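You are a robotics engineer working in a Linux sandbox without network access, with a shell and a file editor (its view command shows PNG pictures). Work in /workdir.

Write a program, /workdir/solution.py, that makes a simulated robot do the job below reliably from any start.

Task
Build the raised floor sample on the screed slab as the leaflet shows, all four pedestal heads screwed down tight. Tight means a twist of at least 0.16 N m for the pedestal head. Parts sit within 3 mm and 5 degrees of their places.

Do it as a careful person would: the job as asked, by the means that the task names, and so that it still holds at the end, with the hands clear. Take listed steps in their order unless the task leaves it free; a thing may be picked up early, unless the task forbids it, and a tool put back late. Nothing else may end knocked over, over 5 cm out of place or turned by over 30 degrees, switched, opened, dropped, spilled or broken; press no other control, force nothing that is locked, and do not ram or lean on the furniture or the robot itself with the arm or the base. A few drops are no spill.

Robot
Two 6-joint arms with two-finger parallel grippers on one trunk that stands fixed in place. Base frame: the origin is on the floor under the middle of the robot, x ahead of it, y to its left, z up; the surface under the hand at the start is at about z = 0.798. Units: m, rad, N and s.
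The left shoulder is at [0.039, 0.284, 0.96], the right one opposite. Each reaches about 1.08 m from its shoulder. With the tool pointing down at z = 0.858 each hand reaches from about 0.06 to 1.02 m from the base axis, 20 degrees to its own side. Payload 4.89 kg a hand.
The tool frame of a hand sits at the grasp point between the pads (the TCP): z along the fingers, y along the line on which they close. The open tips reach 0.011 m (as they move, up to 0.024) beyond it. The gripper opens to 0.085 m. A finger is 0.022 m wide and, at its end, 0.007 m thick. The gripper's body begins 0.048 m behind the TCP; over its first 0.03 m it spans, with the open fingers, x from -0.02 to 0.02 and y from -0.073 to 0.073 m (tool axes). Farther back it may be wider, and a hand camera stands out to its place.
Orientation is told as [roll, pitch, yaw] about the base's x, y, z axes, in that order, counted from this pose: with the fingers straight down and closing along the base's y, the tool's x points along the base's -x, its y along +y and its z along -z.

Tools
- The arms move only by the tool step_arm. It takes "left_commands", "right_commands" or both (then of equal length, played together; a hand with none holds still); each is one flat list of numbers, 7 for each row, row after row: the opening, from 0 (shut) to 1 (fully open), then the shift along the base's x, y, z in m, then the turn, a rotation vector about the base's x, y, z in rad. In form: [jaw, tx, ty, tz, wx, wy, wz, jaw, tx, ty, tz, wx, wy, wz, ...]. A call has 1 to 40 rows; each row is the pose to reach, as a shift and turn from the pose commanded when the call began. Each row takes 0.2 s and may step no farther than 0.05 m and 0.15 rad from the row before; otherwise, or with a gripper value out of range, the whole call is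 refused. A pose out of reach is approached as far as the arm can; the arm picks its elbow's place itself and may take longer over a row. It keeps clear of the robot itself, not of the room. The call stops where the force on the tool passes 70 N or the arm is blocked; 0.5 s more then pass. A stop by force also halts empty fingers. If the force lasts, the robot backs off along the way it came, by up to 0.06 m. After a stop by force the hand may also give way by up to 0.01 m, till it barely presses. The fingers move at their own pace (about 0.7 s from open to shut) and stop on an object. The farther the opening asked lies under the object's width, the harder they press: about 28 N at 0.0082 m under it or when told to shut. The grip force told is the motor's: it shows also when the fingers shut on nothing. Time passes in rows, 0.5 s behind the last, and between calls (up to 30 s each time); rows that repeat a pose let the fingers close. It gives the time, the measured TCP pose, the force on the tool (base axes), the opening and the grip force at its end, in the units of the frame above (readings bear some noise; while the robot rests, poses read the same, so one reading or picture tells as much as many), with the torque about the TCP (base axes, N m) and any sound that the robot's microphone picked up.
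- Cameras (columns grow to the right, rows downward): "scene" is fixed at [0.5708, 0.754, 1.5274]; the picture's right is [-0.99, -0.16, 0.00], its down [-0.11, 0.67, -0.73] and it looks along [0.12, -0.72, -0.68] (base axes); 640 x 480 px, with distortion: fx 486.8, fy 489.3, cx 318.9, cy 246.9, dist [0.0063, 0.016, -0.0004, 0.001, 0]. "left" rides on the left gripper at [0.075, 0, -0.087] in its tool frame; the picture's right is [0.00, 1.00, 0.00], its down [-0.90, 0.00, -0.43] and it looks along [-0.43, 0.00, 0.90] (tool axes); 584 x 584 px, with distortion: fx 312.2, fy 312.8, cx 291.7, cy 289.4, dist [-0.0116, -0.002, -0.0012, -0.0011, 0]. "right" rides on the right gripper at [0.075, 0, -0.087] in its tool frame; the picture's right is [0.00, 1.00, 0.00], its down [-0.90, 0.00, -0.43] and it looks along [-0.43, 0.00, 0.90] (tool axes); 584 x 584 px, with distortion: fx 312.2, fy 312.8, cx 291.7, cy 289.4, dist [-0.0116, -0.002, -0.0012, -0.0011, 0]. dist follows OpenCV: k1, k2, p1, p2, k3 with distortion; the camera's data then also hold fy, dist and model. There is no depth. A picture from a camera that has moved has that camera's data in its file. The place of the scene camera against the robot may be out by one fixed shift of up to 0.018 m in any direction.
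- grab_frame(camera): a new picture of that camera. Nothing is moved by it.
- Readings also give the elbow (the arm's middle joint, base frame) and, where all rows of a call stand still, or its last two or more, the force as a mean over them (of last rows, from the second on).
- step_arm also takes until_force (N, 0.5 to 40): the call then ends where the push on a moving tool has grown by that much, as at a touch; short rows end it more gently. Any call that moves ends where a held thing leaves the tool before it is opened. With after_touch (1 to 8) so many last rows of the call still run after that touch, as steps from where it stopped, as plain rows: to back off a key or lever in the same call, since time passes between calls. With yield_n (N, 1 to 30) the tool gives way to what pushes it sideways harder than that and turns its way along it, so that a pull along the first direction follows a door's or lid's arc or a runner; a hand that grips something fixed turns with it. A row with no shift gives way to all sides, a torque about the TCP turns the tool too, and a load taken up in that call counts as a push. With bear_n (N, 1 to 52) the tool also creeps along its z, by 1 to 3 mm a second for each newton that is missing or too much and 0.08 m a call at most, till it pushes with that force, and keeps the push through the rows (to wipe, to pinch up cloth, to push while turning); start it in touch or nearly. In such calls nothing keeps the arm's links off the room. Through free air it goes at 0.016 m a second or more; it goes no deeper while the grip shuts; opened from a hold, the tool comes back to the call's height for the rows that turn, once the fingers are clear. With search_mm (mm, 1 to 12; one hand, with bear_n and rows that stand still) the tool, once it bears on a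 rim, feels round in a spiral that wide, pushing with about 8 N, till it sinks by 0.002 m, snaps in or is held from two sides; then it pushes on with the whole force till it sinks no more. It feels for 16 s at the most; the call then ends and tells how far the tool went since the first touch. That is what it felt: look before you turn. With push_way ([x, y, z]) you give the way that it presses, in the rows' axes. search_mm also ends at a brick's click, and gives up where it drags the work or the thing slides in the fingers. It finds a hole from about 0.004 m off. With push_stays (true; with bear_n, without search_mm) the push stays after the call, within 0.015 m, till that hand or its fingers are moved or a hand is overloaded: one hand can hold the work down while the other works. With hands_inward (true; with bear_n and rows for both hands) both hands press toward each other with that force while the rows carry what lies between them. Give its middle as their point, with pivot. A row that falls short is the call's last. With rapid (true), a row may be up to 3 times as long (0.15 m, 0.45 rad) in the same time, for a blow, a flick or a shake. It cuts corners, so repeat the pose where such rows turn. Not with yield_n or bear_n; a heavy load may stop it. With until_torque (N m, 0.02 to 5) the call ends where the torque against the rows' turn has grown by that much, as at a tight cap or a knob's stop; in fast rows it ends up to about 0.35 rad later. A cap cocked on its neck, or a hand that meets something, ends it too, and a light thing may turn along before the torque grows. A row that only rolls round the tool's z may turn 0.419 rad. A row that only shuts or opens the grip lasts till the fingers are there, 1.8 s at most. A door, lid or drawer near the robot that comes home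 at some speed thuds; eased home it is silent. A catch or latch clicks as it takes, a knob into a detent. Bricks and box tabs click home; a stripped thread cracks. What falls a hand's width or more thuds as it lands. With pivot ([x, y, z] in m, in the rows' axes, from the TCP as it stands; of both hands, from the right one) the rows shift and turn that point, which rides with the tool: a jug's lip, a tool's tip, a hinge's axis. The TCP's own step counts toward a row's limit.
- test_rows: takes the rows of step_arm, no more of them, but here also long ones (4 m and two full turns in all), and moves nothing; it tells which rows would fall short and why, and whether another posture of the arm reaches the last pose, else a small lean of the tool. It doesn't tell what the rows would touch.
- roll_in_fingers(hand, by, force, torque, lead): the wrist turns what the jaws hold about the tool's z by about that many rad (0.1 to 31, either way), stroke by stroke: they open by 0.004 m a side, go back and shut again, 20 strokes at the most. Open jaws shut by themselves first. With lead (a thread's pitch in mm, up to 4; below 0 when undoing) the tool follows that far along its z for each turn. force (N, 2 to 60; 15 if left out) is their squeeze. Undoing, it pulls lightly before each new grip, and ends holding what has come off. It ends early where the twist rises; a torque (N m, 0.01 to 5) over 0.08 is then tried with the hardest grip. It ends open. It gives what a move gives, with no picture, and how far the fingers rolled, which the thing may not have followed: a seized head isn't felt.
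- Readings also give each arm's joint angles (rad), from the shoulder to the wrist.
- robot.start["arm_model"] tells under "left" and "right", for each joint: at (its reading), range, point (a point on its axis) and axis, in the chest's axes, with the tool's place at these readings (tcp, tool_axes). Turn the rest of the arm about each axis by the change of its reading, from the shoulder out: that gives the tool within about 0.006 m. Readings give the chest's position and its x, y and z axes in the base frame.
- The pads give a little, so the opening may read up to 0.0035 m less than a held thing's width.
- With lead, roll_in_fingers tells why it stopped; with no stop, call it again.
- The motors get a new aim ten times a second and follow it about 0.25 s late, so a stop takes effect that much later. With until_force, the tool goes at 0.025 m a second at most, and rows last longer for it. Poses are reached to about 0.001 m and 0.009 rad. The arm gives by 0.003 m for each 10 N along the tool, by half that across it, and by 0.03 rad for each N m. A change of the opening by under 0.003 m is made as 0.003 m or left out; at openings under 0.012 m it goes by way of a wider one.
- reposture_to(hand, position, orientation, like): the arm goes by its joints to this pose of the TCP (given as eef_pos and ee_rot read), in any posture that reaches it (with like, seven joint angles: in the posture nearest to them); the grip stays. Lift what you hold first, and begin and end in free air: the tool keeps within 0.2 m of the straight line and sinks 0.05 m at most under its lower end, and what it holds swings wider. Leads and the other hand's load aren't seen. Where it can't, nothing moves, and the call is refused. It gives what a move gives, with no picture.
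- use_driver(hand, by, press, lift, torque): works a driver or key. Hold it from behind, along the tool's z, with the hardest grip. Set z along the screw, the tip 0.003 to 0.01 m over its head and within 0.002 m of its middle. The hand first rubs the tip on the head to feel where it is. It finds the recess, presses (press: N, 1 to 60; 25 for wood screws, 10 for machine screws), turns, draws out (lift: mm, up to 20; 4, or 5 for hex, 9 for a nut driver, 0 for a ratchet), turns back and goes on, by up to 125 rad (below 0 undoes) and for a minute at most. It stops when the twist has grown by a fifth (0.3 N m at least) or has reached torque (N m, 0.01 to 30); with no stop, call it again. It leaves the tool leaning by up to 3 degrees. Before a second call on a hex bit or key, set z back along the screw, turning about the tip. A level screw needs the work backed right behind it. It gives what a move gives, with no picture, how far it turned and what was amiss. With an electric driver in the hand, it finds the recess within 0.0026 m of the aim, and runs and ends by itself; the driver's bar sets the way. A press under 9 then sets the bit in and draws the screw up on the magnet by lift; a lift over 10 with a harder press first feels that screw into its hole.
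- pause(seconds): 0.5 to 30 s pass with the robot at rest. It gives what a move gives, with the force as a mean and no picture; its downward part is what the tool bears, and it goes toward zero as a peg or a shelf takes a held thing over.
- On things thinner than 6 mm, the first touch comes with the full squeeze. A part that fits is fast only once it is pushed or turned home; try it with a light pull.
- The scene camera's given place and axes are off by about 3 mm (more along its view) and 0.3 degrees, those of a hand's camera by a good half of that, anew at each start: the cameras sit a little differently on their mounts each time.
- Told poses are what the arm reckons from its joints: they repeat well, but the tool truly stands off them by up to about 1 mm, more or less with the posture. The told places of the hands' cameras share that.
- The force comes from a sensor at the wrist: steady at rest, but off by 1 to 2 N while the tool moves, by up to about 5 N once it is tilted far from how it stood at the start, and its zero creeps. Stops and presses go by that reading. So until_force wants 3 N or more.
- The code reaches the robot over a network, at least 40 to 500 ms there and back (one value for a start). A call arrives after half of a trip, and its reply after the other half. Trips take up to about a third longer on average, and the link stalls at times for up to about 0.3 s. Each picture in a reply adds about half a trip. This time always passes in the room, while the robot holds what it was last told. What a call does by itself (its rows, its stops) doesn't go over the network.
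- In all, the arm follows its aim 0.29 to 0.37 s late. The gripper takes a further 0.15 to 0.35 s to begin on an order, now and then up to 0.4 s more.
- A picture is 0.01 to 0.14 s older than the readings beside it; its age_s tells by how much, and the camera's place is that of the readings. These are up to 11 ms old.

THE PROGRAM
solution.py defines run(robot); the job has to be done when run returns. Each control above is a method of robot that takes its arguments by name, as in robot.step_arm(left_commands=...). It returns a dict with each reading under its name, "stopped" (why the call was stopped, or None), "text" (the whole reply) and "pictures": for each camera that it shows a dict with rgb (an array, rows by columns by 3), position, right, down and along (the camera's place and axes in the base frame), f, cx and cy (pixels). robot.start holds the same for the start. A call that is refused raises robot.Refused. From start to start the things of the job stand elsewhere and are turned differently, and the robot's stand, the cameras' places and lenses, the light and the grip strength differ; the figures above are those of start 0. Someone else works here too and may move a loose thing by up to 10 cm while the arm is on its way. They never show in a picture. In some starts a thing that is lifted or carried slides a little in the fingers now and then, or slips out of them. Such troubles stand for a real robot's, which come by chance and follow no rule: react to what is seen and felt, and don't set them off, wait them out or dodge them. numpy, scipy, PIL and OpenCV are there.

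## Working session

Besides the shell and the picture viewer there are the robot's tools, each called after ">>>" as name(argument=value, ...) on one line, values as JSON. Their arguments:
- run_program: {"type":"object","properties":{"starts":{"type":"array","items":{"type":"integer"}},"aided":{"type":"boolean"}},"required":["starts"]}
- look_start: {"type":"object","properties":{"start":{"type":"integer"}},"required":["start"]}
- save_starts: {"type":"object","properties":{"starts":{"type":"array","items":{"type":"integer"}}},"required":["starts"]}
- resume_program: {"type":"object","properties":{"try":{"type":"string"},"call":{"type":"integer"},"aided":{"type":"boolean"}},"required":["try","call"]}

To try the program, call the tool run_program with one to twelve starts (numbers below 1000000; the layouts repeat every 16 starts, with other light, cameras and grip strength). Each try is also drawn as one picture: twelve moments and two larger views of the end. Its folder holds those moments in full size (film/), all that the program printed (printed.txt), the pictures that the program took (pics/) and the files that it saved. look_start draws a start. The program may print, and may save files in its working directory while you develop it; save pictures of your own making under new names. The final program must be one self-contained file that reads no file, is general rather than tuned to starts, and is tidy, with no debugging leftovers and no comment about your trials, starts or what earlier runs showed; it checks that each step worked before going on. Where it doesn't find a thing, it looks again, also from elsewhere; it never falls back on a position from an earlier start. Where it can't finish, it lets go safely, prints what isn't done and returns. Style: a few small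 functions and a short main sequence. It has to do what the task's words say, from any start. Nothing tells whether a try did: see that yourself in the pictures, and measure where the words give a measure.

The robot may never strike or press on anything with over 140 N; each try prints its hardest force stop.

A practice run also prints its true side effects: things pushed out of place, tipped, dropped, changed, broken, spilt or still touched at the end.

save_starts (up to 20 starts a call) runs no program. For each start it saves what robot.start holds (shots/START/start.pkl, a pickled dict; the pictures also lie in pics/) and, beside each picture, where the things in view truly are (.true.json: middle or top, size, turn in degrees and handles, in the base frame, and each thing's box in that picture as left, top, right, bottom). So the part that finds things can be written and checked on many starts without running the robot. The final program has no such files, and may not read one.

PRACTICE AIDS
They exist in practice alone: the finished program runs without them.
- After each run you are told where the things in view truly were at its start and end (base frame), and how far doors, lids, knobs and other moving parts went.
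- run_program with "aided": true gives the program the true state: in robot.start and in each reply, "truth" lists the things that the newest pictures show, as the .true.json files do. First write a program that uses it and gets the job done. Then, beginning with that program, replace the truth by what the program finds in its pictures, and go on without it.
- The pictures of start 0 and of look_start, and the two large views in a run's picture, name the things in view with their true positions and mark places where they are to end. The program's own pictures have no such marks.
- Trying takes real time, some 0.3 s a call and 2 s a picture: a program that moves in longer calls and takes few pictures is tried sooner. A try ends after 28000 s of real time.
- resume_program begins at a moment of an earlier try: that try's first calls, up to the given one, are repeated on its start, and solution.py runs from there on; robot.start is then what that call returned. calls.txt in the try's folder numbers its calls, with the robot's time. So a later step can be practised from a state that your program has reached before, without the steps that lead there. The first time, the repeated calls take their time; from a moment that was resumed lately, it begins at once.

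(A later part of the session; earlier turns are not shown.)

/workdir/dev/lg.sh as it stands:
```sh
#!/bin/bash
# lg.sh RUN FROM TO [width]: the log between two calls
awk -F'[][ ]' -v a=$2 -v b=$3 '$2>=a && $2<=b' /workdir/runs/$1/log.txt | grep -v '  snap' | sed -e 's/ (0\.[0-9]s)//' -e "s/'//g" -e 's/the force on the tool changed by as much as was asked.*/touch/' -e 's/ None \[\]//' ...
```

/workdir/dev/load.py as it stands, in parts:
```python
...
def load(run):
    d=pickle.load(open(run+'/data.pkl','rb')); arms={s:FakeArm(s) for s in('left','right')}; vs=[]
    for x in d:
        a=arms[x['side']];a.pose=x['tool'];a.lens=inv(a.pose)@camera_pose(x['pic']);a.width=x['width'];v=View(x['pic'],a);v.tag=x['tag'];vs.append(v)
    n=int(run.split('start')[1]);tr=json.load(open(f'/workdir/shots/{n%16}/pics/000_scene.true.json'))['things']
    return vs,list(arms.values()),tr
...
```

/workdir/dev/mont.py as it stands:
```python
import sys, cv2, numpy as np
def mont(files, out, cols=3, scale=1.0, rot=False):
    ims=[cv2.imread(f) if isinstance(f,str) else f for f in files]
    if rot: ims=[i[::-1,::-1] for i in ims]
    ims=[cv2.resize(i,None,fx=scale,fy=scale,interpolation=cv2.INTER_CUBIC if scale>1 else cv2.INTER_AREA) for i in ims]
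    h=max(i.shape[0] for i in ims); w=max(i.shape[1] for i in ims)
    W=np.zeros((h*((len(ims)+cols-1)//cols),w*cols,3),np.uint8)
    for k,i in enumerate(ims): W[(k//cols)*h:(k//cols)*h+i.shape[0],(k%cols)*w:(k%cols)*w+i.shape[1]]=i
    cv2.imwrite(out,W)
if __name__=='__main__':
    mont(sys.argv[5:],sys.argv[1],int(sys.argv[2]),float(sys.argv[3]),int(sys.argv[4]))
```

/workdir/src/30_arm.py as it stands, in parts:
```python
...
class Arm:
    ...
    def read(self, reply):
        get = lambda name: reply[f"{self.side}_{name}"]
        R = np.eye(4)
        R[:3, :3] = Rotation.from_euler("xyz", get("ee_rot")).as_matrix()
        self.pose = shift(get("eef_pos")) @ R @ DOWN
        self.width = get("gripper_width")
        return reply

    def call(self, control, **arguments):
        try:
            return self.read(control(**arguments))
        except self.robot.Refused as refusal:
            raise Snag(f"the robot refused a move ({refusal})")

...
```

>>> run_program(starts=[32,36,47,33,34,39], aided=true)

```text
start 32: the program ran to its end; ended at 1055 s after 321 calls; force stops 0; side effects: none; picture: runs/009_start32/film.png
truly, at the start (base frame, m): rubber pad middle [0.812, -0.313, 0.813], turned 10.0 degrees; rubber pad middle [0.741, -0.29, 0.813], turned -57.0 degrees; rubber pad middle [0.966, -0.219, 0.813], turned -73.0 degrees; rubber pad middle [0.924, -0.118, 0.813], turned 140.0 degrees; pegged batten middle [0.698, -0.109, 0.826], turned 86.0 degrees; pegged batten middle [0.752, -0.162, 0.826], turned -90.0 degrees; drilled floorboard middle [0.588, 0.306, 0.812], turned 102.0 degrees; drilled floorboard middle [0.749, 0.296, 0.814], turned -109.0 degrees; drilled floorboard middle [0.931, 0.069, 0.814], turned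 -85.0 degrees; drilled floorboard middle [0.844, 0.302, 0.814], turned -90.0 degrees; drilled floorboard middle [0.913, 0.302, 0.814], turned -91.0 degrees; pedestal head middle [0.618, -0.259, 0.829], turned 41.0 degrees; pedestal head middle [0.752, -0.222, 0.829], turned 168.0 degrees; pedestal head middle [0.824, -0.235, 0.829], turned 28.0 degrees; pedestal head middle [0.901, -0.307, 0.829], turned -20.0 degrees; screed slab middle [0.752, 0.05, 0.832], turned -90.0 degrees
truly, at the end (base frame, m): rubber pad middle [0.688, -0.025, 0.877], turned -51.0 degrees; rubber pad middle [0.814, -0.025, 0.877], turned -76.0 degrees; pegged batten middle [0.752, -0.025, 0.903], turned 90.0 degrees; pegged batten middle [0.752, 0.125, 0.903], turned -90.0 degrees; drilled floorboard middle [0.71, 0.05, 0.915], turned 90.0 degrees; drilled floorboard middle [0.836, 0.05, 0.915], turned -90.0 degrees; drilled floorboard middle [0.668, 0.051, 0.915], turned 90.0 degrees; drilled floorboard middle [0.795, 0.051, 0.915], turned -90.0 degrees; drilled floorboard middle [0.753, 0.051, 0.915], turned -90.0 degrees; pedestal head middle [0.689, -0.025, 0.872], turned -69.0 degrees; pedestal head middle [0.815, -0.025, 0.872], turned -60.0 degrees
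The floor sample is built.

start 36: the program ran to its end; ended at 1916 s after 614 calls; force stops 0; side effects: none; picture: runs/009_start36/film.png
truly, at the start (base frame, m): rubber pad middle [0.744, -0.351, 0.804], turned -86.0 degrees; rubber pad middle [0.848, -0.298, 0.813], turned 36.0 degrees; rubber pad middle [0.535, -0.348, 0.809], turned -25.0 degrees; rubber pad middle [0.78, -0.274, 0.813], turned -8.0 degrees; pegged batten middle [0.841, 0.021, 0.826], turned 171.0 degrees; pegged batten middle [0.652, -0.162, 0.826], turned -90.0 degrees; drilled floorboard middle [0.488, 0.0, 0.812], turned -77.0 degrees; drilled floorboard middle [0.606, 0.302, 0.814], turned -90.0 degrees; drilled floorboard middle [0.675, 0.302, 0.814], turned -90.0 degrees; drilled floorboard middle [0.744, 0.302, 0.814], turned -90.0 degrees; drilled floorboard middle [0.853, 0.391, 0.814], turned -123.0 degrees; pedestal head middle [0.501, -0.196, 0.829], turned 3.0 degrees; pedestal head middle [0.807, -0.184, 0.829], turned -58.0 degrees; pedestal head middle [0.702, -0.226, 0.834], turned -90.0 degrees; pedestal head middle [0.643, -0.317, 0.829], turned 140.0 degrees; screed slab middle [0.652, 0.05, 0.832], turned -90.0 degrees
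truly, at the end (base frame, m): rubber pad middle [0.59, -0.026, 0.877], turned -91.0 degrees; rubber pad middle [0.589, 0.125, 0.877], turned -26.0 degrees; pegged batten middle [0.653, -0.026, 0.903], turned 90.0 degrees; pegged batten middle [0.653, 0.125, 0.903], turned -90.0 degrees; drilled floorboard middle [0.569, 0.05, 0.915], turned -90.0 degrees; drilled floorboard middle [0.61, 0.05, 0.915], turned -90.0 degrees; drilled floorboard middle [0.694, 0.05, 0.915], turned -90.0 degrees; drilled floorboard middle [0.653, 0.049, 0.915], turned -90.0 degrees; drilled floorboard middle [0.736, 0.05, 0.915], turned -90.0 degrees; pedestal head middle [0.589, 0.124, 0.872], turned -176.0 degrees; pedestal head middle [0.59, -0.026, 0.872], turned -45.0 degrees
Trying again, since no board can be brought to its seat
The floor sample is built.

start 47: the program ran to its end; ended at 2745 s after 997 calls; force stops 0; side effects: none; picture: runs/009_start47/film.png
truly, at the start (base frame, m): rubber pad middle [0.801, -0.288, 0.813], turned -11.0 degrees; rubber pad middle [0.871, -0.269, 0.813], turned -119.0 degrees; rubber pad middle [0.738, -0.318, 0.813], turned -121.0 degrees; rubber pad middle [0.879, -0.06, 0.813], turned 76.0 degrees; pegged batten middle [0.652, -0.105, 0.826], turned 94.0 degrees; pegged batten middle [0.702, -0.162, 0.826], turned -90.0 degrees; drilled floorboard middle [0.587, 0.302, 0.814], turned -90.0 degrees; drilled floorboard middle [0.656, 0.302, 0.814], turned -90.0 degrees; drilled floorboard middle [0.725, 0.302, 0.814], turned -90.0 degrees; drilled floorboard middle [0.794, 0.302, 0.814], turned -90.0 degrees; drilled floorboard middle [0.863, 0.302, 0.814], turned -91.0 degrees; pedestal head middle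 [0.881, -0.366, 0.815], turned -93.0 degrees; pedestal head middle [0.677, -0.226, 0.834], turned -90.0 degrees; pedestal head middle [0.752, -0.226, 0.834], turned -90.0 degrees; pedestal head middle [0.863, -0.152, 0.829], turned -142.0 degrees; screed slab middle [0.702, 0.05, 0.832], turned -90.0 degrees
truly, at the end (base frame, m): rubber pad middle [0.801, -0.288, 0.813], turned -11.0 degrees; rubber pad middle [0.871, -0.269, 0.813], turned -119.0 degrees; rubber pad middle [0.738, -0.318, 0.813], turned -121.0 degrees; rubber pad middle [0.879, -0.06, 0.813], turned 76.0 degrees; pegged batten middle [0.652, -0.105, 0.826], turned 94.0 degrees; pegged batten middle [0.702, -0.162, 0.826], turned -90.0 degrees; drilled floorboard middle [0.587, 0.302, 0.814], turned -90.0 degrees; drilled floorboard middle [0.656, 0.302, 0.814], turned -90.0 degrees; drilled floorboard middle [0.725, 0.302, 0.814], turned -90.0 degrees; drilled floorboard middle [0.794, 0.302, 0.814], turned -90.0 degrees; drilled floorboard middle [0.863, 0.302, 0.814], turned -91.0 degrees; pedestal head middle [0.664, 0.045, 0.847], turned -82.0 degrees; pedestal head middle [0.764, -0.025, 0.872], turned -91.0 degrees; pedestal head middle [0.765, 0.125, 0.872], turned -83.0 degrees; pedestal head middle [0.639, 0.125, 0.872], turned -3.0 degrees
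Trying again, since the left arm didn't get there
Trying again, since the left arm didn't get there
Trying again, since the left arm didn't get there
Trying again, since the left arm didn't get there
Trying again, since the left arm didn't get there
Trying again, since the left arm didn't get there
Trying again, since the left arm didn't get there
Trying again, since the left arm didn't get there
Trying again, since the left arm didn't get there
Trying again, since the left arm didn't get there
Trying again, since the left arm didn't get there
Trying again, since the left arm didn't get there
Trying again, since the left arm didn't get there
Stopped, since the head won't go on. Not fitted: {'head': 1, 'pad': 4, 'batten': 2, 'board': 5}

start 33: the program ran to its end; ended at 1700 s after 581 calls; force stops 0; side effects: none; picture: runs/009_start33/film.png
truly, at the start (base frame, m): rubber pad middle [0.59, -0.258, 0.809], turned 111.0 degrees; rubber pad middle [0.765, -0.337, 0.811], turned 147.0 degrees; rubber pad middle [0.591, -0.163, 0.81], turned 32.0 degrees; rubber pad middle [0.843, -0.285, 0.813], turned -45.0 degrees; pegged batten middle [0.752, -0.106, 0.826], turned -90.0 degrees; pegged batten middle [0.752, -0.162, 0.826], turned -90.0 degrees; drilled floorboard middle [0.637, 0.302, 0.814], turned -90.0 degrees; drilled floorboard middle [0.706, 0.302, 0.814], turned -90.0 degrees; drilled floorboard middle [0.775, 0.302, 0.814], turned -90.0 degrees; drilled floorboard middle [0.844, 0.302, 0.814], turned -90.0 degrees; drilled floorboard middle [0.936, 0.369, 0.814], turned 101.0 degrees; pedestal head middle [0.704, -0.235, 0.829], turned 25.0 degrees; pedestal head middle [0.94, -0.194, 0.829], turned 129.0 degrees; pedestal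 head middle [0.962, -0.269, 0.829], turned -40.0 degrees; pedestal head middle [0.958, 0.051, 0.829], turned -102.0 degrees; screed slab middle [0.752, 0.05, 0.832], turned -90.0 degrees
truly, at the end (base frame, m): pegged batten middle [0.752, 0.125, 0.903], turned -90.0 degrees; pegged batten middle [0.751, -0.025, 0.903], turned -91.0 degrees; drilled floorboard middle [0.793, 0.05, 0.915], turned -90.0 degrees; drilled floorboard middle [0.752, 0.05, 0.915], turned -90.0 degrees; drilled floorboard middle [0.709, 0.051, 0.915], turned -90.0 degrees; drilled floorboard middle [0.668, 0.051, 0.915], turned -90.0 degrees; drilled floorboard middle [0.835, 0.049, 0.915], turned 90.0 degrees; pedestal head middle [0.815, -0.025, 0.872], turned -60.0 degrees; pedestal head middle [0.689, -0.025, 0.872], turned -153.0 degrees
Trying again, since no board can be brought to its seat
The floor sample is built.

start 34: the program ran to its end; ended at 967 s after 340 calls; force stops 0; side effects: none; picture: runs/009_start34/film.png
truly, at the start (base frame, m): rubber pad middle [0.633, -0.433, 0.812], turned -46.0 degrees; rubber pad middle [0.708, -0.415, 0.813], turned -73.0 degrees; rubber pad middle [0.942, -0.443, 0.809], turned -128.0 degrees; rubber pad middle [0.917, -0.199, 0.813], turned -94.0 degrees; pegged batten middle [0.752, -0.206, 0.826], turned -90.0 degrees; pegged batten middle [0.68, -0.257, 0.826], turned -94.0 degrees; drilled floorboard middle [0.623, 0.216, 0.814], turned 89.0 degrees; drilled floorboard middle [0.706, 0.202, 0.814], turned -90.0 degrees; drilled floorboard middle [0.775, 0.202, 0.814], turned -90.0 degrees; drilled floorboard middle [0.844, 0.202, 0.814], turned -90.0 degrees; drilled floorboard middle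 [0.913, 0.202, 0.814], turned -91.0 degrees; pedestal head middle [0.777, -0.401, 0.829], turned 93.0 degrees; pedestal head middle [0.619, -0.317, 0.829], turned -62.0 degrees; pedestal head middle [0.946, -0.367, 0.829], turned -53.0 degrees; pedestal head middle [0.863, -0.357, 0.829], turned -97.0 degrees; screed slab middle [0.752, -0.05, 0.832], turned -90.0 degrees
truly, at the end (base frame, m): rubber pad middle [0.811, 0.021, 0.877], turned -75.0 degrees; rubber pad middle [0.684, -0.128, 0.877], turned -107.0 degrees; rubber pad middle [0.686, 0.023, 0.877], turned -85.0 degrees; pegged batten middle [0.749, 0.021, 0.903], turned -91.0 degrees; pegged batten middle [0.747, -0.128, 0.903], turned -90.0 degrees; drilled floorboard middle [0.832, -0.054, 0.915], turned 90.0 degrees; drilled floorboard middle [0.791, -0.054, 0.915], turned -91.0 degrees; drilled floorboard middle [0.665, -0.052, 0.915], turned -91.0 degrees; drilled floorboard middle [0.749, -0.053, 0.915], turned -90.0 degrees; drilled floorboard middle [0.706, -0.053, 0.915], turned -90.0 degrees; pedestal head middle [0.686, 0.022, 0.872], turned -50.0 degrees; pedestal head middle [0.812, 0.021, 0.872], turned -112.0 degrees; pedestal head middle [0.684, -0.128, 0.872], turned -54.0 degrees
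The floor sample is built.

start 39: the program ran to its end; ended at 1006 s after 321 calls; force stops 0; side effects: none; picture: runs/009_start39/film.png
truly, at the start (base frame, m): rubber pad middle [0.787, -0.207, 0.813], turned 112.0 degrees; rubber pad middle [0.685, -0.449, 0.804], turned 84.0 degrees; rubber pad middle [0.876, -0.201, 0.813], turned 83.0 degrees; rubber pad middle [1.022, -0.33, 0.813], turned -39.0 degrees; pegged batten middle [0.806, -0.322, 0.826], turned -78.0 degrees; pegged batten middle [0.802, -0.262, 0.826], turned -90.0 degrees; drilled floorboard middle [0.649, 0.238, 0.814], turned 105.0 degrees; drilled floorboard middle [0.756, 0.202, 0.814], turned -90.0 degrees; drilled floorboard middle [0.825, 0.202, 0.814], turned -90.0 degrees; drilled floorboard middle [0.894, 0.202, 0.814], turned -90.0 degrees; drilled floorboard middle [0.996, 0.122, 0.814], turned 90.0 degrees; pedestal head middle [0.653, -0.327, 0.829], turned -38.0 degrees; pedestal head middle [0.795, -0.415, 0.829], turned -107.0 degrees; pedestal head middle [0.938, -0.528, 0.824], turned 134.0 degrees; pedestal head middle [0.957, -0.292, 0.829], turned -174.0 degrees; screed slab middle [0.802, -0.05, 0.832], turned -90.0 degrees
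truly, at the end (base frame, m): rubber pad middle [0.865, 0.025, 0.877], turned 66.0 degrees; rubber pad middle [0.739, 0.024, 0.877], turned 75.0 degrees; rubber pad middle [0.739, -0.125, 0.877], turned -30.0 degrees; pegged batten middle [0.803, 0.025, 0.903], turned -90.0 degrees; pegged batten middle [0.802, -0.124, 0.903], turned -90.0 degrees; drilled floorboard middle [0.844, -0.05, 0.915], turned 90.0 degrees; drilled floorboard middle [0.886, -0.05, 0.915], turned -90.0 degrees; drilled floorboard middle [0.761, -0.049, 0.915], turned -90.0 degrees; drilled floorboard middle [0.803, -0.049, 0.915], turned -90.0 degrees; drilled floorboard middle [0.719, -0.049, 0.915], turned 90.0 degrees; pedestal head middle [0.865, 0.025, 0.872], turned 83.0 degrees; pedestal head middle [0.739, 0.025, 0.872], turned -141.0 degrees; pedestal head middle [0.739, -0.125, 0.872], turned -152.0 degrees
The floor sample is built.
```

```bash
cd /workdir; grep -h "install" runs/009_start3[249]/log.txt | sed -e 's/{.*}//' | cut -c1-80 | awk '{printf "%s %s %s %s | ", $1,$5,$9,$10} END{print ""}'; dev/lg.sh 009_start34 49 340 | grep -n "measure_work" | awk '{print $1,$6,$7,$8,$10}' | tr '\n' ';' | cut -c1-2500
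```

```text
[82 head head -0.02 | [107 head head 0.00 | [137 head head -0.23 | [161 head pad 0.00 | [176 pad pad 0.00 | [190 pad pad 0.00 | [204 pad pad 0.04 | [218 pad batten -0.04 | [232 batten batten 0.03 | [246 batten board 0.14 | [261 board board 0.03 | [275 board board -0.00 | [289 board board 0.01 | [303 board board 0.00 | [320 board   | [73 head head -0.23 | [102 head head 0.00 | [126 head head -0.26 | [178 head pad 0.00 | [193 pad pad 0.12 | [207 pad pad 0.00 | [221 pad pad 0.00 | [235 pad batten 0.00 | [249 batten batten 0.02 | [263 batten board -0.03 | [277 board board 0.08 | [291 board board 0.05 | [311 board board 0.04 | [325 board board 0.09 | [339 board   | [72 head head -0.25 | [103 head head 0.00 | [126 head head 0.00 | [162 head pad 0.00 | [176 pad pad 0.04 | [190 pad pad -0.16 | [205 pad pad 0.00 | [219 pad batten 0.02 | [233 batten batten -0.05 | [247 batten board 0.07 | [263 board board -0.02 | [277 board board 0.00 | [292 board board 0.10 | [306 board board 0.03 | [320 board   | 
9:[58 [752.5, -49.6, 807.0] 0.01;12:[60 [752.1, -50.1, 807.0] 0.01;15:[63 [752.3, -49.9, 807.0] 0.08;21:[65 [752.4, -50.4, 807.0] 0.03;28:[73 [752.2, -50.4, 806.9] 0.01;44:[87 [752.3, -49.7, 807.6] -0.13;47:[89 [752.5, -49.5, 807.8] -0.13;50:[92 [752.9, -49.5, 807.3] 0.09;56:[94 [752.6, -49.9, 807.4] -0.02;63:[102 [752.7, -50.0, 807.7] -0.04;76:[111 [753.3, -50.8, 807.6] -0.12;79:[113 [753.6, -50.4, 807.8] -0.16;82:[116 [753.1, -50.8, 807.5] -0.16;88:[118 [753.5, -50.3, 807.2] 0.02;95:[126 [753.5, -50.2, 807.4] 0.03;108:[135 [753.3, -49.6, 807.2] 0.17;111:[137 [753.8, -48.8, 806.7] 0.61;114:[140 [752.6, -49.4, 806.4] 0.74;116:[142 [752.2, -49.8, 806.5] 0.30;119:[144 [753.0, -49.5, 806.4] 0.48;121:[147 [750.3, -52.2, 806.6] -0.06;123:[149 [750.4, -52.3, 807.0] 0.03;135:[164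 [749.6, -52.7, 807.4] -0.51;138:[166 [749.5, -52.3, 807.6] -0.50;141:[169 [748.8, -52.3, 807.5] -0.69;147:[171 [748.7, -52.4, 807.3] -0.72;153:[178 [748.7, -52.8, 806.6] -0.84;166:[188 [748.9, -52.7, 807.8] -0.65;169:[190 [748.8, -52.7, 807.7] -0.70;172:[193 [749.0, -52.9, 807.8] -0.62;186:[202 [748.9, -53.3, 807.3] -0.59;189:[204 [749.4, -53.4, 807.6] -0.57;192:[207 [748.9, -53.2, 807.1] -0.51;206:[216 [749.8, -53.5, 806.7] -0.54;209:[218 [750.2, -53.7, 806.3] -0.58;212:[221 [749.6, -53.6, 806.3] -0.66;226:[230 [749.7, -53.4, 806.1] -0.61;229:[232 [749.8, -53.7, 806.5] -0.57;232:[235 [749.5, -53.2, 806.2] -0.61;246:[244 [749.5, -53.2, 807.0] -0.67;249:[246 [749.7, -52.9, 807.5] -0.75;252:[249 [749.5, -53.2, 807.4] -0.68;266:[258 [749.2, -52.0, 806.5] -0.54;269:[260 [749.7, -52.0, 806.6] -0.53;272:[263 [749.2, -52.5, 806.5] -0.65;286:[272 [748.3, -53.0, 806.6] -0.52;289:[274 [748.0, -52.7, 806.8] -0.57;292:[277 [748.2, -53.1, 806.3] -0.49;306:[286 [748.3, -53.0, 806.6] -0.45;309:[288 [748.2, -52.9, 806.8] -0.42;312:[291 [748.4, -52.9, 806.5] -0.43;326:[301 [749.2, -53.2, 806.2] -0.45;329:[303 [749.0, -53.2, 806.2] -0.42;332:[306 [749.1, -53.3, 806.0] -0.44;335:[308 [749.2, -53.3, 806.0] -0.41;338:[311 [748.8, -53.5, 806.3] -0.48;352:[320 [749.7, -53.4, 806.5] -0.39;355:[322 [749.6, -53.4, 806.6] -0.42;358:[325 [749.4, -53.1, 806.1] -0.47;372:[334 [749.9, -53.2, 806.3] -0.49;375:[336 [750.0, -53.1, 806.1] -0.37;378:[339 [749.5, -53.1, 806.0] -0.59;
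```

```bash
cd /workdir && grep -n "install" runs/009_start47/log.txt | cut -c1-60; dev/lg.sh 009_start47 140 260 | grep -v "measure_work" | head -90
```

```text
62:[74 t247] install ======== head {'head': 3, 'pad': 4, 'ba
100:[97 t362] install ======== head {'head': 2, 'pad': 4, 'b
155:[135 t524] install ======== head {'head': 1, 'pad': 4, '
776:[996 t2740] SNAG in install the head won't go on
[140 t538] grasp w 0.0422 off [-0.6, 0.1, 0.0]
[142 t539] find_held 0.61 in tool [5.9, 1.0, 15.2] axis [0.92 0.01 0.38] w 0.0422 err [0.2, 2.5, -0.5] tilt 122/123
[142 t539] set_on NOT AS HELD
[144 t544] find_held 0.61 in tool [6.0, 1.1, 15.1] axis [0.92 0.01 0.39] w 0.0422 err [0.5, 1.5, -0.9] tilt 90/91
[145 t549] right {until_force: 5} [463.0, 2.1, 829.8] F [1.4, 0.5, 1.1] w 0.0422 stopped in row 12 (right hand): touch
[147 t552] set_aside done
[147 t552] choose head right cost 1.7 at [454.4, -5.3, 818.1] tilt 90 lean 38 slant -0.00 open 0.060 hold [9.6, 0.0, 26.9] 
[149 t555] look {head: 1, pad: 4, batten: 2, board: 5} lost 0 sharp [head 0.70]
[149 t555] choose head right cost 1.0 at [455.1, -4.8, 818.6] tilt 89 lean 37 slant 0.00 open 0.060 hold [9.6, 0.0, 26.9]  err [0.1, 1.2, -0.4] tilt 89/90
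[151 t561] right {until_force: 5} [454.6, -4.7, 828.4] F [-0.3, -0.1, -0.3] w 0.0604
[152 t564] grasp w 0.0422 off [-0.5, 0.3, 0.2]
[154 t565] find_held 0.60 in tool [5.8, 1.0, 6.9] axis [ 0.77 -0.01 -0.63] w 0.0422 err [-0.4, 1.2, 0.4] tilt 88/90
[156 t570] find_held 0.55 in tool [0.6, 0.9, 11.5] axis [ 0.64 -0.   -0.76] w 0.0422 err [-0.2, 1.3, -5.6] tilt 11/1
[158 t573] find_held 0.70 in tool [0.9, 1.0, 11.3] axis [ 0.64 -0.   -0.76] w 0.0422 err [0.1, 1.6, -4.6] tilt 0/11
[159 t576] right {until_force: 5} [640.7, -16.3, 889.0] F [1.7, -0.5, 4.6] w 0.0422
[160 t576] find_held 0.56 in tool [0.7, 1.0, 11.6] axis [ 0.65 -0.   -0.76] w 0.0422 err [-0.3, 1.4, -5.3] tilt 0/12
[160 t576] misfit head [0.2, 0.6]
[162 t579] set_on done
[163 t579] find_seated NOTHING
[165 t582] find_seated NOTHING
[167 t586] find_seated NOTHING
[167 t586] inspect height None
[167 t586] choose head left cost 0.9 at [638.7, -22.6, 880.7] tilt 0 lean 0 slant 0.00 open 0.060 hold [0.0, 0.0, 31.6] 
[170 t596] look {pad: 4, batten: 2, board: 5} lost 1 sharp [batten 0.77] (1.9s)
[172 t600] look {pad: 4, batten: 2, board: 5} lost 1 sharp [] (2.5s)
[174 t606] look {pad: 4, batten: 2, board: 5} lost 1 sharp [] (2.8s)
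[199 t641] survey slab [701.1, 50.7, 807.0] {batten: 2, board: 5, pad: 4} (27.3s)
[199 t641] choose NONE
[203 t681] left {} [-16.3, 523.8, 979.4] F [2.1, -0.1, -1.7] w 0.0851 None ["left hand out of reach, approached as far as the arm can: row 28 (row 28: the arm would meet the robots body; sho
[204 t682] left {} [-16.1, 523.8, 979.3] F [2.2, -0.3, -1.8] w 0.0851 None ["left hand out of reach, approached as far as the arm can: row 1 (row 1: the arm would meet the robots body; short
[204 t682] SNAG in go the left arm didnt get there
[205 t682] find_seated NOTHING
[208 t694] find_seated NOTHING
[210 t698] find_seated NOTHING
[210 t698] inspect height None
[212 t701] look {pad: 4, batten: 2, board: 5} lost 1 sharp [] (3.1s)
[214 t708] look {pad: 4, batten: 2, board: 5} lost 1 sharp [] (3.2s)
[239 t744] survey slab [701.1, 50.6, 807.2] {batten: 2, board: 5, pad: 4} (27.3s)
[239 t744] choose NONE
```

```bash
cd /workdir && cat >> dev/load.py <<'E'
def picfile(run,call):
    run='/workdir/runs/'+run
    calls=[int(l[1:].split()[0]) for l in open(run+'/log.txt') if '  snap' in l]
    files=[f for f in sorted(glob.glob(run+'/pics/*t.png'),key=lambda f:int(f.split('/')[-1].split('_')[0])) if '/000_' not in f]
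    return files[calls.index(call)]
E
cat > dev/sh.py <<'E'
# sh.py RUN cols scale call...
exec(open('/workdir/dev/load.py').read())
fs=[picfile(sys.argv[1],int(c)) for c in sys.argv[4:]]; print([f.split('/')[-1] for f in fs])
mont(fs,'/workdir/my/m1.png',int(sys.argv[2]),float(sys.argv[3]),True)
E
python dev/sh.py 009_start47 3 0.85 154 156 158 163 167 172; dev/lg.sh 009_start34 127 178 | grep -v "measure_work"
```

```text
['182_right.png', '184_right.png', '186_right.png', '191_right.png', '195_right.png', '201_left.png']
[128 t529] look {head: 1, pad: 4, batten: 2, board: 5} lost 0 sharp [head 0.66, pad 0.50]
[128 t529] choose head right cost 1.0 at [947.9, -369.6, 827.9] tilt 90 lean 45 slant -0.00 open 0.060 hold [8.5, 0.0, 28.0]  err [2.9, -0.6, -1.1] tilt 90/90
[130 t535] right {until_force: 5} [946.4, -369.1, 836.6] F [0.8, 0.8, -0.5] w 0.0605
[131 t537] grasp w 0.0436 off [-0.5, -0.6, 0.1]
[133 t538] find_held 0.47 in tool [5.0, 0.9, 4.3] axis [ 0.75 -0.01 -0.67] w 0.0436 err [1.7, 0.3, 0.3] tilt 93/90
[135 t543] find_held 0.43 in tool [3.8, 1.1, 5.3] axis [ 0.71 -0.02 -0.7 ] w 0.0436 err [1.7, 0.6, -1.3] tilt 2/3
[136 t546] right {until_force: 5} [695.4, -129.4, 879.9] F [1.0, -0.7, 0.8] w 0.0436 stopped in row 8 (right hand): touch
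[137 t546] find_held 0.44 in tool [4.0, 0.9, -0.1] axis [ 0.8  -0.01 -0.6 ] w 0.0436 err [4.9, -1.2, 1.9] tilt 7/0
[137 t546] misfit head [6.7, 2.9]
[140 t550] find_held 0.55 in tool [3.6, 1.1, 5.3] axis [ 0.72  0.   -0.69] w 0.0432 err [1.7, 0.0, -2.2] tilt 7/7
[142 t552] find_held 0.48 in tool [3.6, 1.2, 5.6] axis [ 0.72 -0.   -0.7 ] w 0.0432 err [2.3, 0.2, -2.1] tilt 1/1
[143 t555] right {until_force: 5} [694.1, -130.1, 880.3] F [-0.3, -1.6, 2.0] w 0.0436 stopped in row 8 (right hand): touch
[144 t555] find_held 0.38 in tool [-4.6, 0.4, 6.1] axis [ 0.89  0.05 -0.46] w 0.0436 err [6.1, -3.3, -8.0] tilt 17/0
[147 t559] find_held 0.36 in tool [2.2, 1.3, 7.1] axis [ 0.7   0.06 -0.71] w 0.0436 err [2.0, 0.5, -3.0] tilt 18/17
[149 t562] find_held 0.49 in tool [2.3, 1.2, 7.3] axis [ 0.73  0.07 -0.68] w 0.0436 err [2.0, 0.4, -2.8] tilt 3/3
[149 t562] set_on NOT AS HELD (3.8s)
[151 t566] find_held 0.52 in tool [4.3, 1.1, 4.7] axis [ 0.75  0.06 -0.66] w 0.0436 err [1.9, -0.6, -0.1] tilt 2/3
[152 t570] right {until_force: 5} [523.5, -85.8, 825.2] F [0.2, -0.8, 3.0] w 0.0436 stopped in row 10 (right hand): touch
[154 t572] set_aside done
[154 t572] choose head left cost 1.0 at [519.9, -80.5, 825.4] tilt 0 lean 0 slant 0.00 open 0.060 hold [0.0, 0.0, 31.6] 
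[157 t581] look {head: 1, pad: 4, batten: 2, board: 5} lost 0 sharp [head 0.59]
[157 t581] choose head left cost 0.1 at [519.2, -78.3, 824.2] tilt 1 lean 1 slant 0.01 open 0.060 hold [0.0, 0.0, 31.6]  err [1.2, 0.7, -0.8] tilt 1/0
[159 t586] left {until_force: 5} [519.3, -78.7, 828.7] F [0.3, -0.8, 0.2] w 0.0592
[160 t589] grasp w 0.0436 off [0.1, -0.4, -0.2]
[162 t590] find_held 0.53 in tool [-0.6, 0.4, 6.2] axis [-0.  0. -1.] w 0.0436 err [1.7, 0.3, -1.8] tilt 0/0
[164 t593] find_held 0.49 in tool [-0.6, 0.4, 6.0] axis [-0.01  0.   -1.  ] w 0.0436 err [2.5, 0.9, -1.4] tilt 0/0
[165 t595] left {until_force: 5} [685.1, -127.7, 885.8] F [0.6, -0.1, -0.2] w 0.0436
[166 t595] find_held 0.52 in tool [-0.5, 0.4, 6.0] axis [-0.01  0.   -1.  ] w 0.0436 err [1.8, 0.9, -1.8] tilt 0/0
[166 t595] misfit head [0.3, -0.9]
[168 t598] set_on done
[169 t598] find_seated 0.51 err [0.8, 1.4, -0.6] tilt 0/0
[169 t598] misfit head [0.1, 8.4]
[169 t598] misfit head [1.1, 8.2]
[169 t598] misfit head [0.1, 8.4]
[169 t598] inspect height 8.4
[173 t605] left {until_force: 5} [684.6, -126.6, 885.9] F [0.5, -0.3, 0.1] w 0.0601
[174 t607] grasp w 0.0436 off [-0.1, -0.5, 1.2]
[175 t609] left {bear_n: 6, push_way: [0, 0, -1]} [684.6, -127.1, 886.4] F [0.9, -3.6, 4.9] w 0.0436
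[176 t687]    roll_in_fingers left {hand: left, by: 31, torque: 0.25, lead: 3.0} [683.9, -127.4, 877.8] F [0.0, 0.0, -0.8] w 0.064 the twist at the wrist rose to the torque asked for [finger
[177 t689] tighten done
[178 t689] find_seated 0.57 err [0.5, 1.3, -0.0] tilt 0/0
[178 t689] misfit head [0.2, 0.8]
[178 t689] misfit head [0.2, 0.8]
[178 t689] inspect height 0.8
[178 t689] install ======== head {head: 0, pad: 4, batten: 2, board: 5} empty next seat pad 0.00 (6.4s)
[178 t689] choose pad right cost 0.9 at [709.5, -415.5, 812.6] tilt 0 lean 0 slant 0.00 open 0.054 hold [0.0, 0.0, 24.4] 
```

View /workdir/my/m1.png

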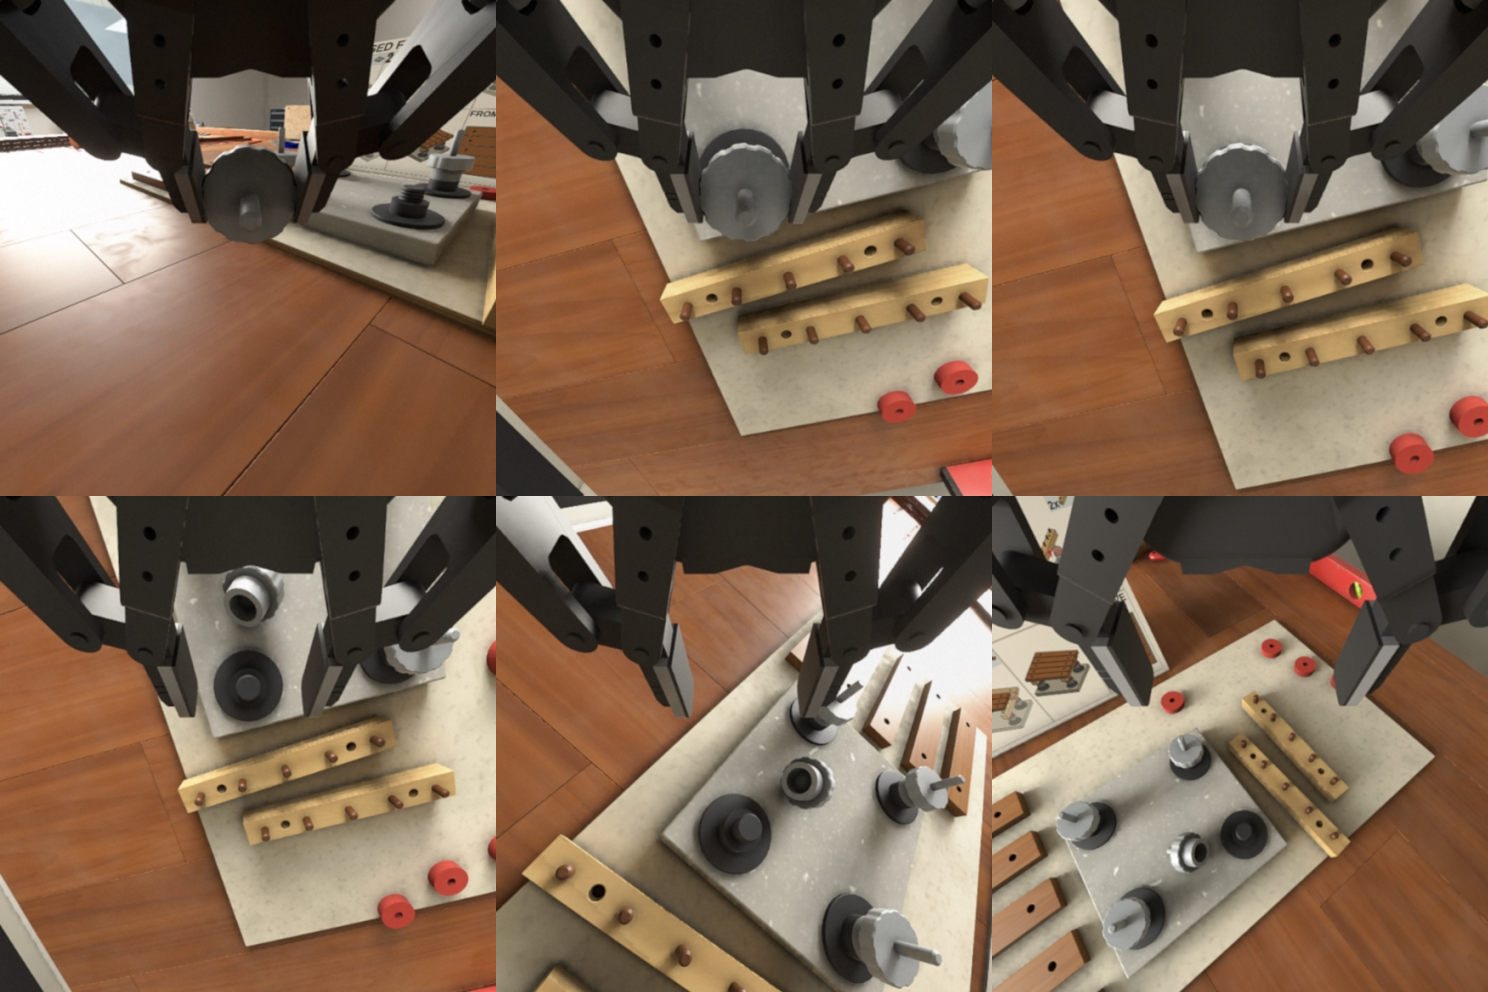

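```bash
cd /workdir && grep "install" runs/009_start3[36]/log.txt | cut -c1-62 | tr '\n' ' '; echo; dev/lg.sh 009_start32 218 275 | grep -v "misfit\|look"
```

```text
runs/009_start33/log.txt:[73 t245] install ======== head {'hea runs/009_start33/log.txt:[98 t385] install ======== head {'hea runs/009_start33/log.txt:[122 t515] install ======== head {'he runs/009_start33/log.txt:[147 t653] install ======== head {'he runs/009_start33/log.txt:[161 t676] install ======== pad {'hea runs/009_start33/log.txt:[175 t699] install ======== pad {'hea runs/009_start33/log.txt:[190 t729] install ======== pad {'hea runs/009_start33/log.txt:[204 t753] install ======== pad {'hea runs/009_start33/log.txt:[219 t784] install ======== batten {' runs/009_start33/log.txt:[233 t805] install ======== batten {' runs/009_start33/log.txt:[247 t829] install ======== board {'h runs/009_start33/log.txt:[261 t851] install ======== board {'h runs/009_start33/log.txt:[275 t873] install ======== board {'h runs/009_start33/log.txt:[566 t1674] install ======== board {' runs/009_start33/log.txt:[580 t1695] install ======== board {' runs/009_start36/log.txt:[74 t264] install ======== head {'hea runs/009_start36/log.txt:[98 t406] install ======== head {'hea runs/009_start36/log.txt:[124 t547] install ======== head {'he runs/009_start36/log.txt:[148 t684] install ======== head {'he runs/009_start36/log.txt:[166 t718] install ======== pad {'hea runs/009_start36/log.txt:[180 t746] install ======== pad {'hea runs/009_start36/log.txt:[201 t792] install ======== pad {'hea runs/009_start36/log.txt:[215 t820] install ======== pad {'hea runs/009_start36/log.txt:[230 t855] install ======== batten {' runs/009_start36/log.txt:[244 t884] install ======== batten {' runs/009_start36/log.txt:[258 t913] install ======== board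 {'h runs/009_start36/log.txt:[272 t939] install ======== board {'h runs/009_start36/log.txt:[286 t967] install ======== board {'h runs/009_start36/log.txt:[593 t1876] install ======== board {' runs/009_start36/log.txt:[613 t1910] install ======== board {' 
[218 t852] measure_work True 0.67 [751.0, 51.1, 807.0] yaw -0.07 err [-1.0, 1.1, -0.0] tilt 0/0
[218 t852] find_seated 0.87 err [-0.1, 1.0, -1.8] tilt 0/0
[218 t852] inspect height -1.8
[218 t852] install ======== pad {head: 0, pad: 0, batten: 2, board: 5} empty next seat batten -0.04 (1.3s)
[218 t852] choose batten right cost 1.0 at [825.1, -167.7, 825.9] tilt 0 lean 0 slant 0.00 open 0.042 hold [0.0, 0.0, 28.0]  (1.0s)
[220 t855] choose batten right cost 0.1 at [825.0, -167.8, 825.9] tilt 0 lean 0 slant -0.00 open 0.042 hold [0.0, 0.0, 28.0]  err [-1.0, 1.2, -0.1] tilt 0/0
[222 t863] right {until_force: 5} [825.3, -167.0, 835.5] F [0.4, -0.2, 0.8] w 0.0423
[223 t865] grasp w 0.026 off [0.3, 0.8, 0.8]
[225 t866] find_held 0.75 in tool [0.5, 0.6, 9.4] axis [ 0.    0.01 -1.  ] w 0.026 err [-1.0, 1.2, -0.2] tilt 0/0
[227 t871] find_held 0.74 in tool [0.5, 0.6, 9.6] axis [ 0.01  0.01 -1.  ] w 0.026 err [-0.6, 1.1, -0.2] tilt 0/0
[227 t871] measure_work True 0.77 [751.3, 50.7, 807.3] yaw -0.27 err [-0.7, 0.7, 0.3] tilt 0/0
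[228 t874] right {until_force: 5} [751.9, 125.0, 912.5] F [-0.3, -0.2, 1.4] w 0.026 stopped in row 12 (right hand): touch
[229 t874] find_held 0.76 in tool [0.5, 0.6, 9.6] axis [ 0.01  0.01 -1.  ] w 0.026 err [-0.3, 1.0, -0.3] tilt 0/1
[229 t874] measure_work True 0.76 [751.4, 51.0, 807.4] yaw -0.21 err [-0.6, 1.0, 0.4] tilt 0/0
[231 t878] set_on done
[232 t878] measure_work True 0.77 [750.9, 50.8, 807.0] yaw -0.17 err [-1.1, 0.8, -0.0] tilt 0/0
[232 t878] find_seated 0.71 err [-0.8, 0.8, -1.3] tilt 0/0
[232 t878] inspect height -0.1
[232 t878] install ======== batten {head: 0, pad: 0, batten: 1, board: 5} empty next seat batten 0.03 (3.4s)
[232 t878] choose batten right cost 1.6 at [697.4, -107.9, 825.8] tilt 0 lean 0 slant 0.00 open 0.042 hold [40.0, 0.0, 28.0] 
[234 t882] choose batten right cost 1.0 at [697.3, -108.2, 825.9] tilt 0 lean 0 slant 0.00 open 0.042 hold [40.0, 0.0, 28.0]  err [-0.7, 0.8, -0.1] tilt 0/0
[236 t889] right {until_force: 5} [737.2, -111.9, 834.9] F [0.7, 0.1, 1.0] w 0.042
[237 t891] grasp w 0.026 off [0.1, -0.9, 0.2]
[239 t893] find_held 0.74 in tool [40.4, 0.7, 9.3] axis [ 0.01  0.   -1.  ] w 0.026 err [-1.3, 0.6, -1.0] tilt 0/0
[241 t896] find_held 0.72 in tool [40.4, 0.7, 9.4] axis [ 0.01  0.   -1.  ] w 0.026 err [-1.0, 0.6, -0.6] tilt 0/0
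[241 t896] measure_work True 0.72 [750.8, 51.3, 807.3] yaw -0.12 err [-1.2, 1.3, 0.3] tilt 0/0
[242 t900] right {until_force: 5} [791.5, -24.3, 911.2] F [-0.3, 0.0, 1.4] w 0.026 stopped in row 12 (right hand): touch
[243 t900] find_held 0.73 in tool [40.4, 0.7, 9.3] axis [ 0.01  0.   -1.  ] w 0.026 err [-0.6, 1.2, -0.7] tilt 0/0
[243 t900] measure_work True 0.77 [750.8, 51.3, 807.7] yaw -0.15 err [-1.2, 1.3, 0.7] tilt 0/0
[245 t904] set_on done
[246 t904] measure_work True 0.71 [750.6, 50.9, 807.0] yaw -0.17 err [-1.4, 0.9, 0.0] tilt 0/0
[246 t904] find_seated 0.76 err [-1.2, 1.1, -1.3] tilt 0/0
[246 t904] inspect height -0.0
[246 t904] install ======== batten {head: 0, pad: 0, batten: 0, board: 5} empty next seat board 0.14 (2.8s)
[246 t904] choose board left cost 1.6 at [748.4, 296.5, 814.4] tilt 0 lean 0 slant 0.00 open 0.055 hold [0.0, 0.0, 24.3]  (1.0s)
[249 t915] choose board left cost 0.3 at [748.7, 296.7, 814.4] tilt 0 lean 0 slant 0.00 open 0.055 hold [0.0, 0.0, 24.3]  err [-0.3, 0.7, 0.4] tilt 0/0
[251 t922] left {until_force: 5} [748.3, 296.1, 831.0] F [-0.5, -0.7, -0.2] w 0.0547
[252 t924] grasp w 0.0393 off [-0.4, -0.6, -0.0]
[254 t926] find_held 0.88 in tool [-0.5, -0.1, 16.8] axis [ 0.01  0.   -1.  ] w 0.0393 err [-0.6, 1.1, 0.2] tilt 0/0
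[256 t930] find_held 0.85 in tool [-0.5, -0.1, 17.2] axis [ 0.    0.01 -1.  ] w 0.0393 err [-0.5, 1.2, -1.2] tilt 1/0
[256 t930] measure_work True 0.70 [751.5, 50.8, 806.9] yaw 0.26 err [-0.5, 0.8, -0.1] tilt 0/0
[257 t933] left {until_force: 5} [836.2, 49.9, 931.5] F [-0.3, -0.7, -0.4] w 0.0393
[258 t933] find_held 0.88 in tool [-0.5, -0.2, 17.0] axis [ 0.    0.01 -1.  ] w 0.0393 err [-0.4, 1.1, -0.7] tilt 0/1
[258 t933] measure_work True 0.75 [751.6, 51.0, 807.0] yaw 0.23
[260 t937] set_on done
[261 t937] measure_work True 0.70 [751.6, 51.1, 806.4] yaw 0.17 err [-0.4, 1.1, -0.6] tilt 0/0
[261 t937] find_seated 0.70 err [-0.4, 1.2, -1.5] tilt 1/0
[261 t937] inspect height 0.0
[261 t937] install ======== board {head: 0, pad: 0, batten: 0, board: 4} empty next seat board 0.03 (2.3s)
[261 t937] choose board left cost 1.1 at [843.5, 302.7, 814.3] tilt 0 lean 0 slant 0.00 open 0.055 hold [0.0, 0.0, 30.3]  (1.0s)
[263 t941] choose board left cost 0.5 at [843.9, 302.3, 814.3] tilt 0 lean 0 slant -0.00 open 0.055 hold [0.0, 0.0, 30.3]  err [-0.1, 0.3, 0.3] tilt 0/0
[265 t948] left {until_force: 5} [844.1, 301.9, 836.7] F [-0.3, -0.9, -0.3] w 0.0553
[266 t950] grasp w 0.0393 off [0.2, -0.5, -0.1]
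[268 t952] find_held 0.88 in tool [0.3, -0.1, 23.1] axis [ 0. -0. -1.] w 0.0393 err [-0.5, 0.6, -1.1] tilt 0/0
[270 t956] find_held 0.82 in tool [0.1, 0.0, 23.4] axis [-0.01  0.   -1.  ] w 0.0393 err [-0.7, 0.3, -0.9] tilt 1/0
[270 t956] measure_work True 0.74 [751.9, 51.0, 807.0] yaw 0.23 err [-0.1, 1.0, 0.0] tilt 0/0
[271 t959] left {until_force: 5} [794.6, 50.5, 948.7] F [0.1, -1.4, -2.8] w 0.0388 stopped in row 9 (left hand): touch
[272 t959] find_held 0.88 in tool [0.0, -0.1, 23.6] axis [-0.01  0.01 -1.  ] w 0.0388 err [0.1, 0.1, -1.0] tilt 0/1
[272 t959] measure_work True 0.70 [751.8, 50.7, 807.0] yaw 0.17 err [-0.2, 0.7, 0.0] tilt 0/0
[274 t962] set_on done
[275 t962] measure_work True 0.74 [751.5, 50.9, 806.8] yaw 0.15 err [-0.5, 0.9, -0.2] tilt 0/0
[275 t962] find_seated 0.90 err [-0.2, 0.0, -0.1] tilt 3/0
[275 t962] inspect height 1.2
[275 t962] install ======== board {head: 0, pad: 0, batten: 0, board: 3} empty next seat board -0.00 (2.2s)
[275 t962] choose board left cost 1.1 at [912.4, 302.7, 814.4] tilt 0 lean 0 slant 0.01 open 0.055 hold [0.0, 0.0, 30.3] 
```

```bash
cd /workdir && dev/lg.sh 009_start33 276 330 | grep -v "look\|measure_work" | cut -c1-150; dev/lg.sh 009_start36 287 310 | grep -v "look\|measure_work" | cut -c1-150; grep -h "find_seated.*tilt\|inspect" runs/009_start3[249]/log.txt | grep -o "height.*(" | tr -d 'height(\n'
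```

```text
[277 t876] choose board left cost 0.5 at [774.7, 301.9, 814.1] tilt 0 lean 0 slant -0.00 open 0.055 hold [0.0, 0.0, 30.3]  err [-0.3, -0.1, 0.1] tilt 
[279 t881] left {until_force: 5} [774.7, 302.4, 836.4] F [0.4, -1.6, -0.2] w 0.0553
[280 t883] grasp w 0.0387 off [-0.0, 0.4, -0.3]
[282 t885] find_held 0.95 in tool [-0.6, 0.3, 23.0] axis [-0.01 -0.   -1.  ] w 0.0387 err [-0.6, -0.2, -0.2] tilt 0/0
[284 t888] find_held 0.86 in tool [-0.6, 0.3, 22.5] axis [-0. -0. -1.] w 0.0387 err [-0.6, 0.3, -0.3] tilt 0/0
[285 t891] left {until_force: 5} [710.2, 50.3, 944.8] F [1.0, -2.2, 0.7] w 0.0387 stopped in row 10 (left hand): touch
[286 t891] find_held 0.84 in tool [-0.6, 0.3, 22.5] axis [-0. -0. -1.] w 0.0387 err [-0.2, -0.0, -0.5] tilt 0/0
[286 t891] misfit board [0.6, 8.0]
[288 t894] set_on done
[289 t894] find_seated 0.82 err [0.2, -0.4, 1.9] tilt 2/0
[289 t894] misfit board [0.3, 5.4]
[289 t894] misfit board [0.7, 8.5]
[289 t894] misfit board [0.3, 5.4]
[289 t894] inspect height 5.4
[318 t933] survey slab [751.5, 50.1, 806.9] {board: 1} (5.3s)
[318 t933] choose board left cost 2.0 at [842.7, 302.1, 814.0] tilt 0 lean 0 slant 0.00 open 0.055 hold [0.0, 0.0, 30.3] 
[321 t945] choose board left cost 0.5 at [843.8, 302.0, 814.1] tilt 0 lean 0 slant -0.00 open 0.055 hold [0.0, 0.0, 30.3]  err [-0.2, 0.0, 0.1] tilt 0
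[323 t950] left {until_force: 5} [843.8, 302.3, 837.4] F [0.5, -1.5, -0.3] w 0.0553
[324 t952] grasp w 0.0393 off [-0.2, 0.2, 0.5]
[326 t954] find_held 0.93 in tool [0.7, 0.2, 23.8] axis [-0.    0.01 -1.  ] w 0.0393 err [0.1, 0.9, -0.6] tilt 1/0
[328 t957] find_held 0.84 in tool [-0.6, 0.2, 23.2] axis [ 0.01  0.01 -1.  ] w 0.0393 err [-0.1, 0.5, 0.3] tilt 1/1
[329 t960] left {until_force: 5} [710.1, 50.1, 952.6] F [0.5, -1.8, 0.7] w 0.0393 stopped in row 8 (left hand): touch
[330 t977] left {bear_n: 8, push_way: [0, 0, -1], search_mm: 4} [708.5, 49.5, 951.0] F [0.9, -2.9, 6.3] w 0.0387 None [the left tool went since the fi
[288 t971] choose board left cost 0.5 at [606.5, 302.7, 814.4] tilt 0 lean 0 slant -0.00 open 0.055 hold [0.0, 0.0, 30.3]  err [0.5, 0.7, 0.4] tilt 0/
[290 t978] left {until_force: 5} [606.6, 302.2, 836.9] F [-0.4, 0.5, 1.1] w 0.0552
[291 t980] grasp w 0.0388 off [0.0, -0.4, -0.3]
[293 t982] find_held 0.90 in tool [-0.4, 0.2, 22.8] axis [ 0. -0. -1.] w 0.0388 err [1.0, 1.1, 0.3] tilt 0/0
[295 t986] find_held 0.79 in tool [-0.2, 0.4, 23.2] axis [-0.01 -0.01 -1.  ] w 0.0388 err [0.0, 0.5, -0.6] tilt 1/0
[296 t989] left {until_force: 5} [611.1, 48.1, 951.3] F [-0.1, 0.6, -0.2] w 0.0388 stopped in row 8 (left hand): touch
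[297 t989] find_held 0.85 in tool [0.6, 0.4, 23.4] axis [-0.01 -0.01 -1.  ] w 0.0388 err [-0.1, 0.5, -1.0] tilt 0/0
[297 t989] misfit board [0.9, 13.6]
[300 t993] find_held 0.76 in tool [0.5, 0.4, 23.4] axis [-0.01 -0.   -1.  ] w 0.0388 err [0.6, -0.1, -0.4] tilt 0/0
[301 t996] left {until_force: 5} [611.0, 49.0, 945.2] F [0.0, -0.2, 0.8] w 0.0388 stopped in row 11 (left hand): touch
[302 t996] find_held 0.80 in tool [0.6, 0.2, 23.2] axis [-0.01 -0.01 -1.  ] w 0.0388 err [-0.1, 0.5, -0.7] tilt 1/1
[302 t996] misfit board [0.4, 8.3]
[304 t1000] set_on done
[305 t1000] find_seated 0.86 err [0.2, 0.5, 1.3] tilt 2/0
[305 t1000] misfit board [0.2, 3.4]
[305 t1000] misfit board [0.5, 8.4]
[305 t1000] misfit board [0.2, 3.4]
[305 t1000] inspect height 3.4
 9.4  0.7  5.0  -0.3  9.3  -1.1  8.6  -1.1  0.4  -1.6  -1.9  -1.8  -0.1  -0.0  0.0  1.2  -0.6  -0.5  0.1  4.4  -0.5  8.6  0.2  8.6  -0.7  8.4  0.8  -2.1  0.1  -1.0  0.9  -0.1  0.5  0.3  1.1  0.2  -0.0  0.0  8.4  -0.4  8.5  -0.4  8.9  -0.2  8.9  -0.7  -1.6  -2.3  -1.0  -0.3  -0.1  -0.4  -0.8  -0.2  1.3  -0.2  1.3 
```

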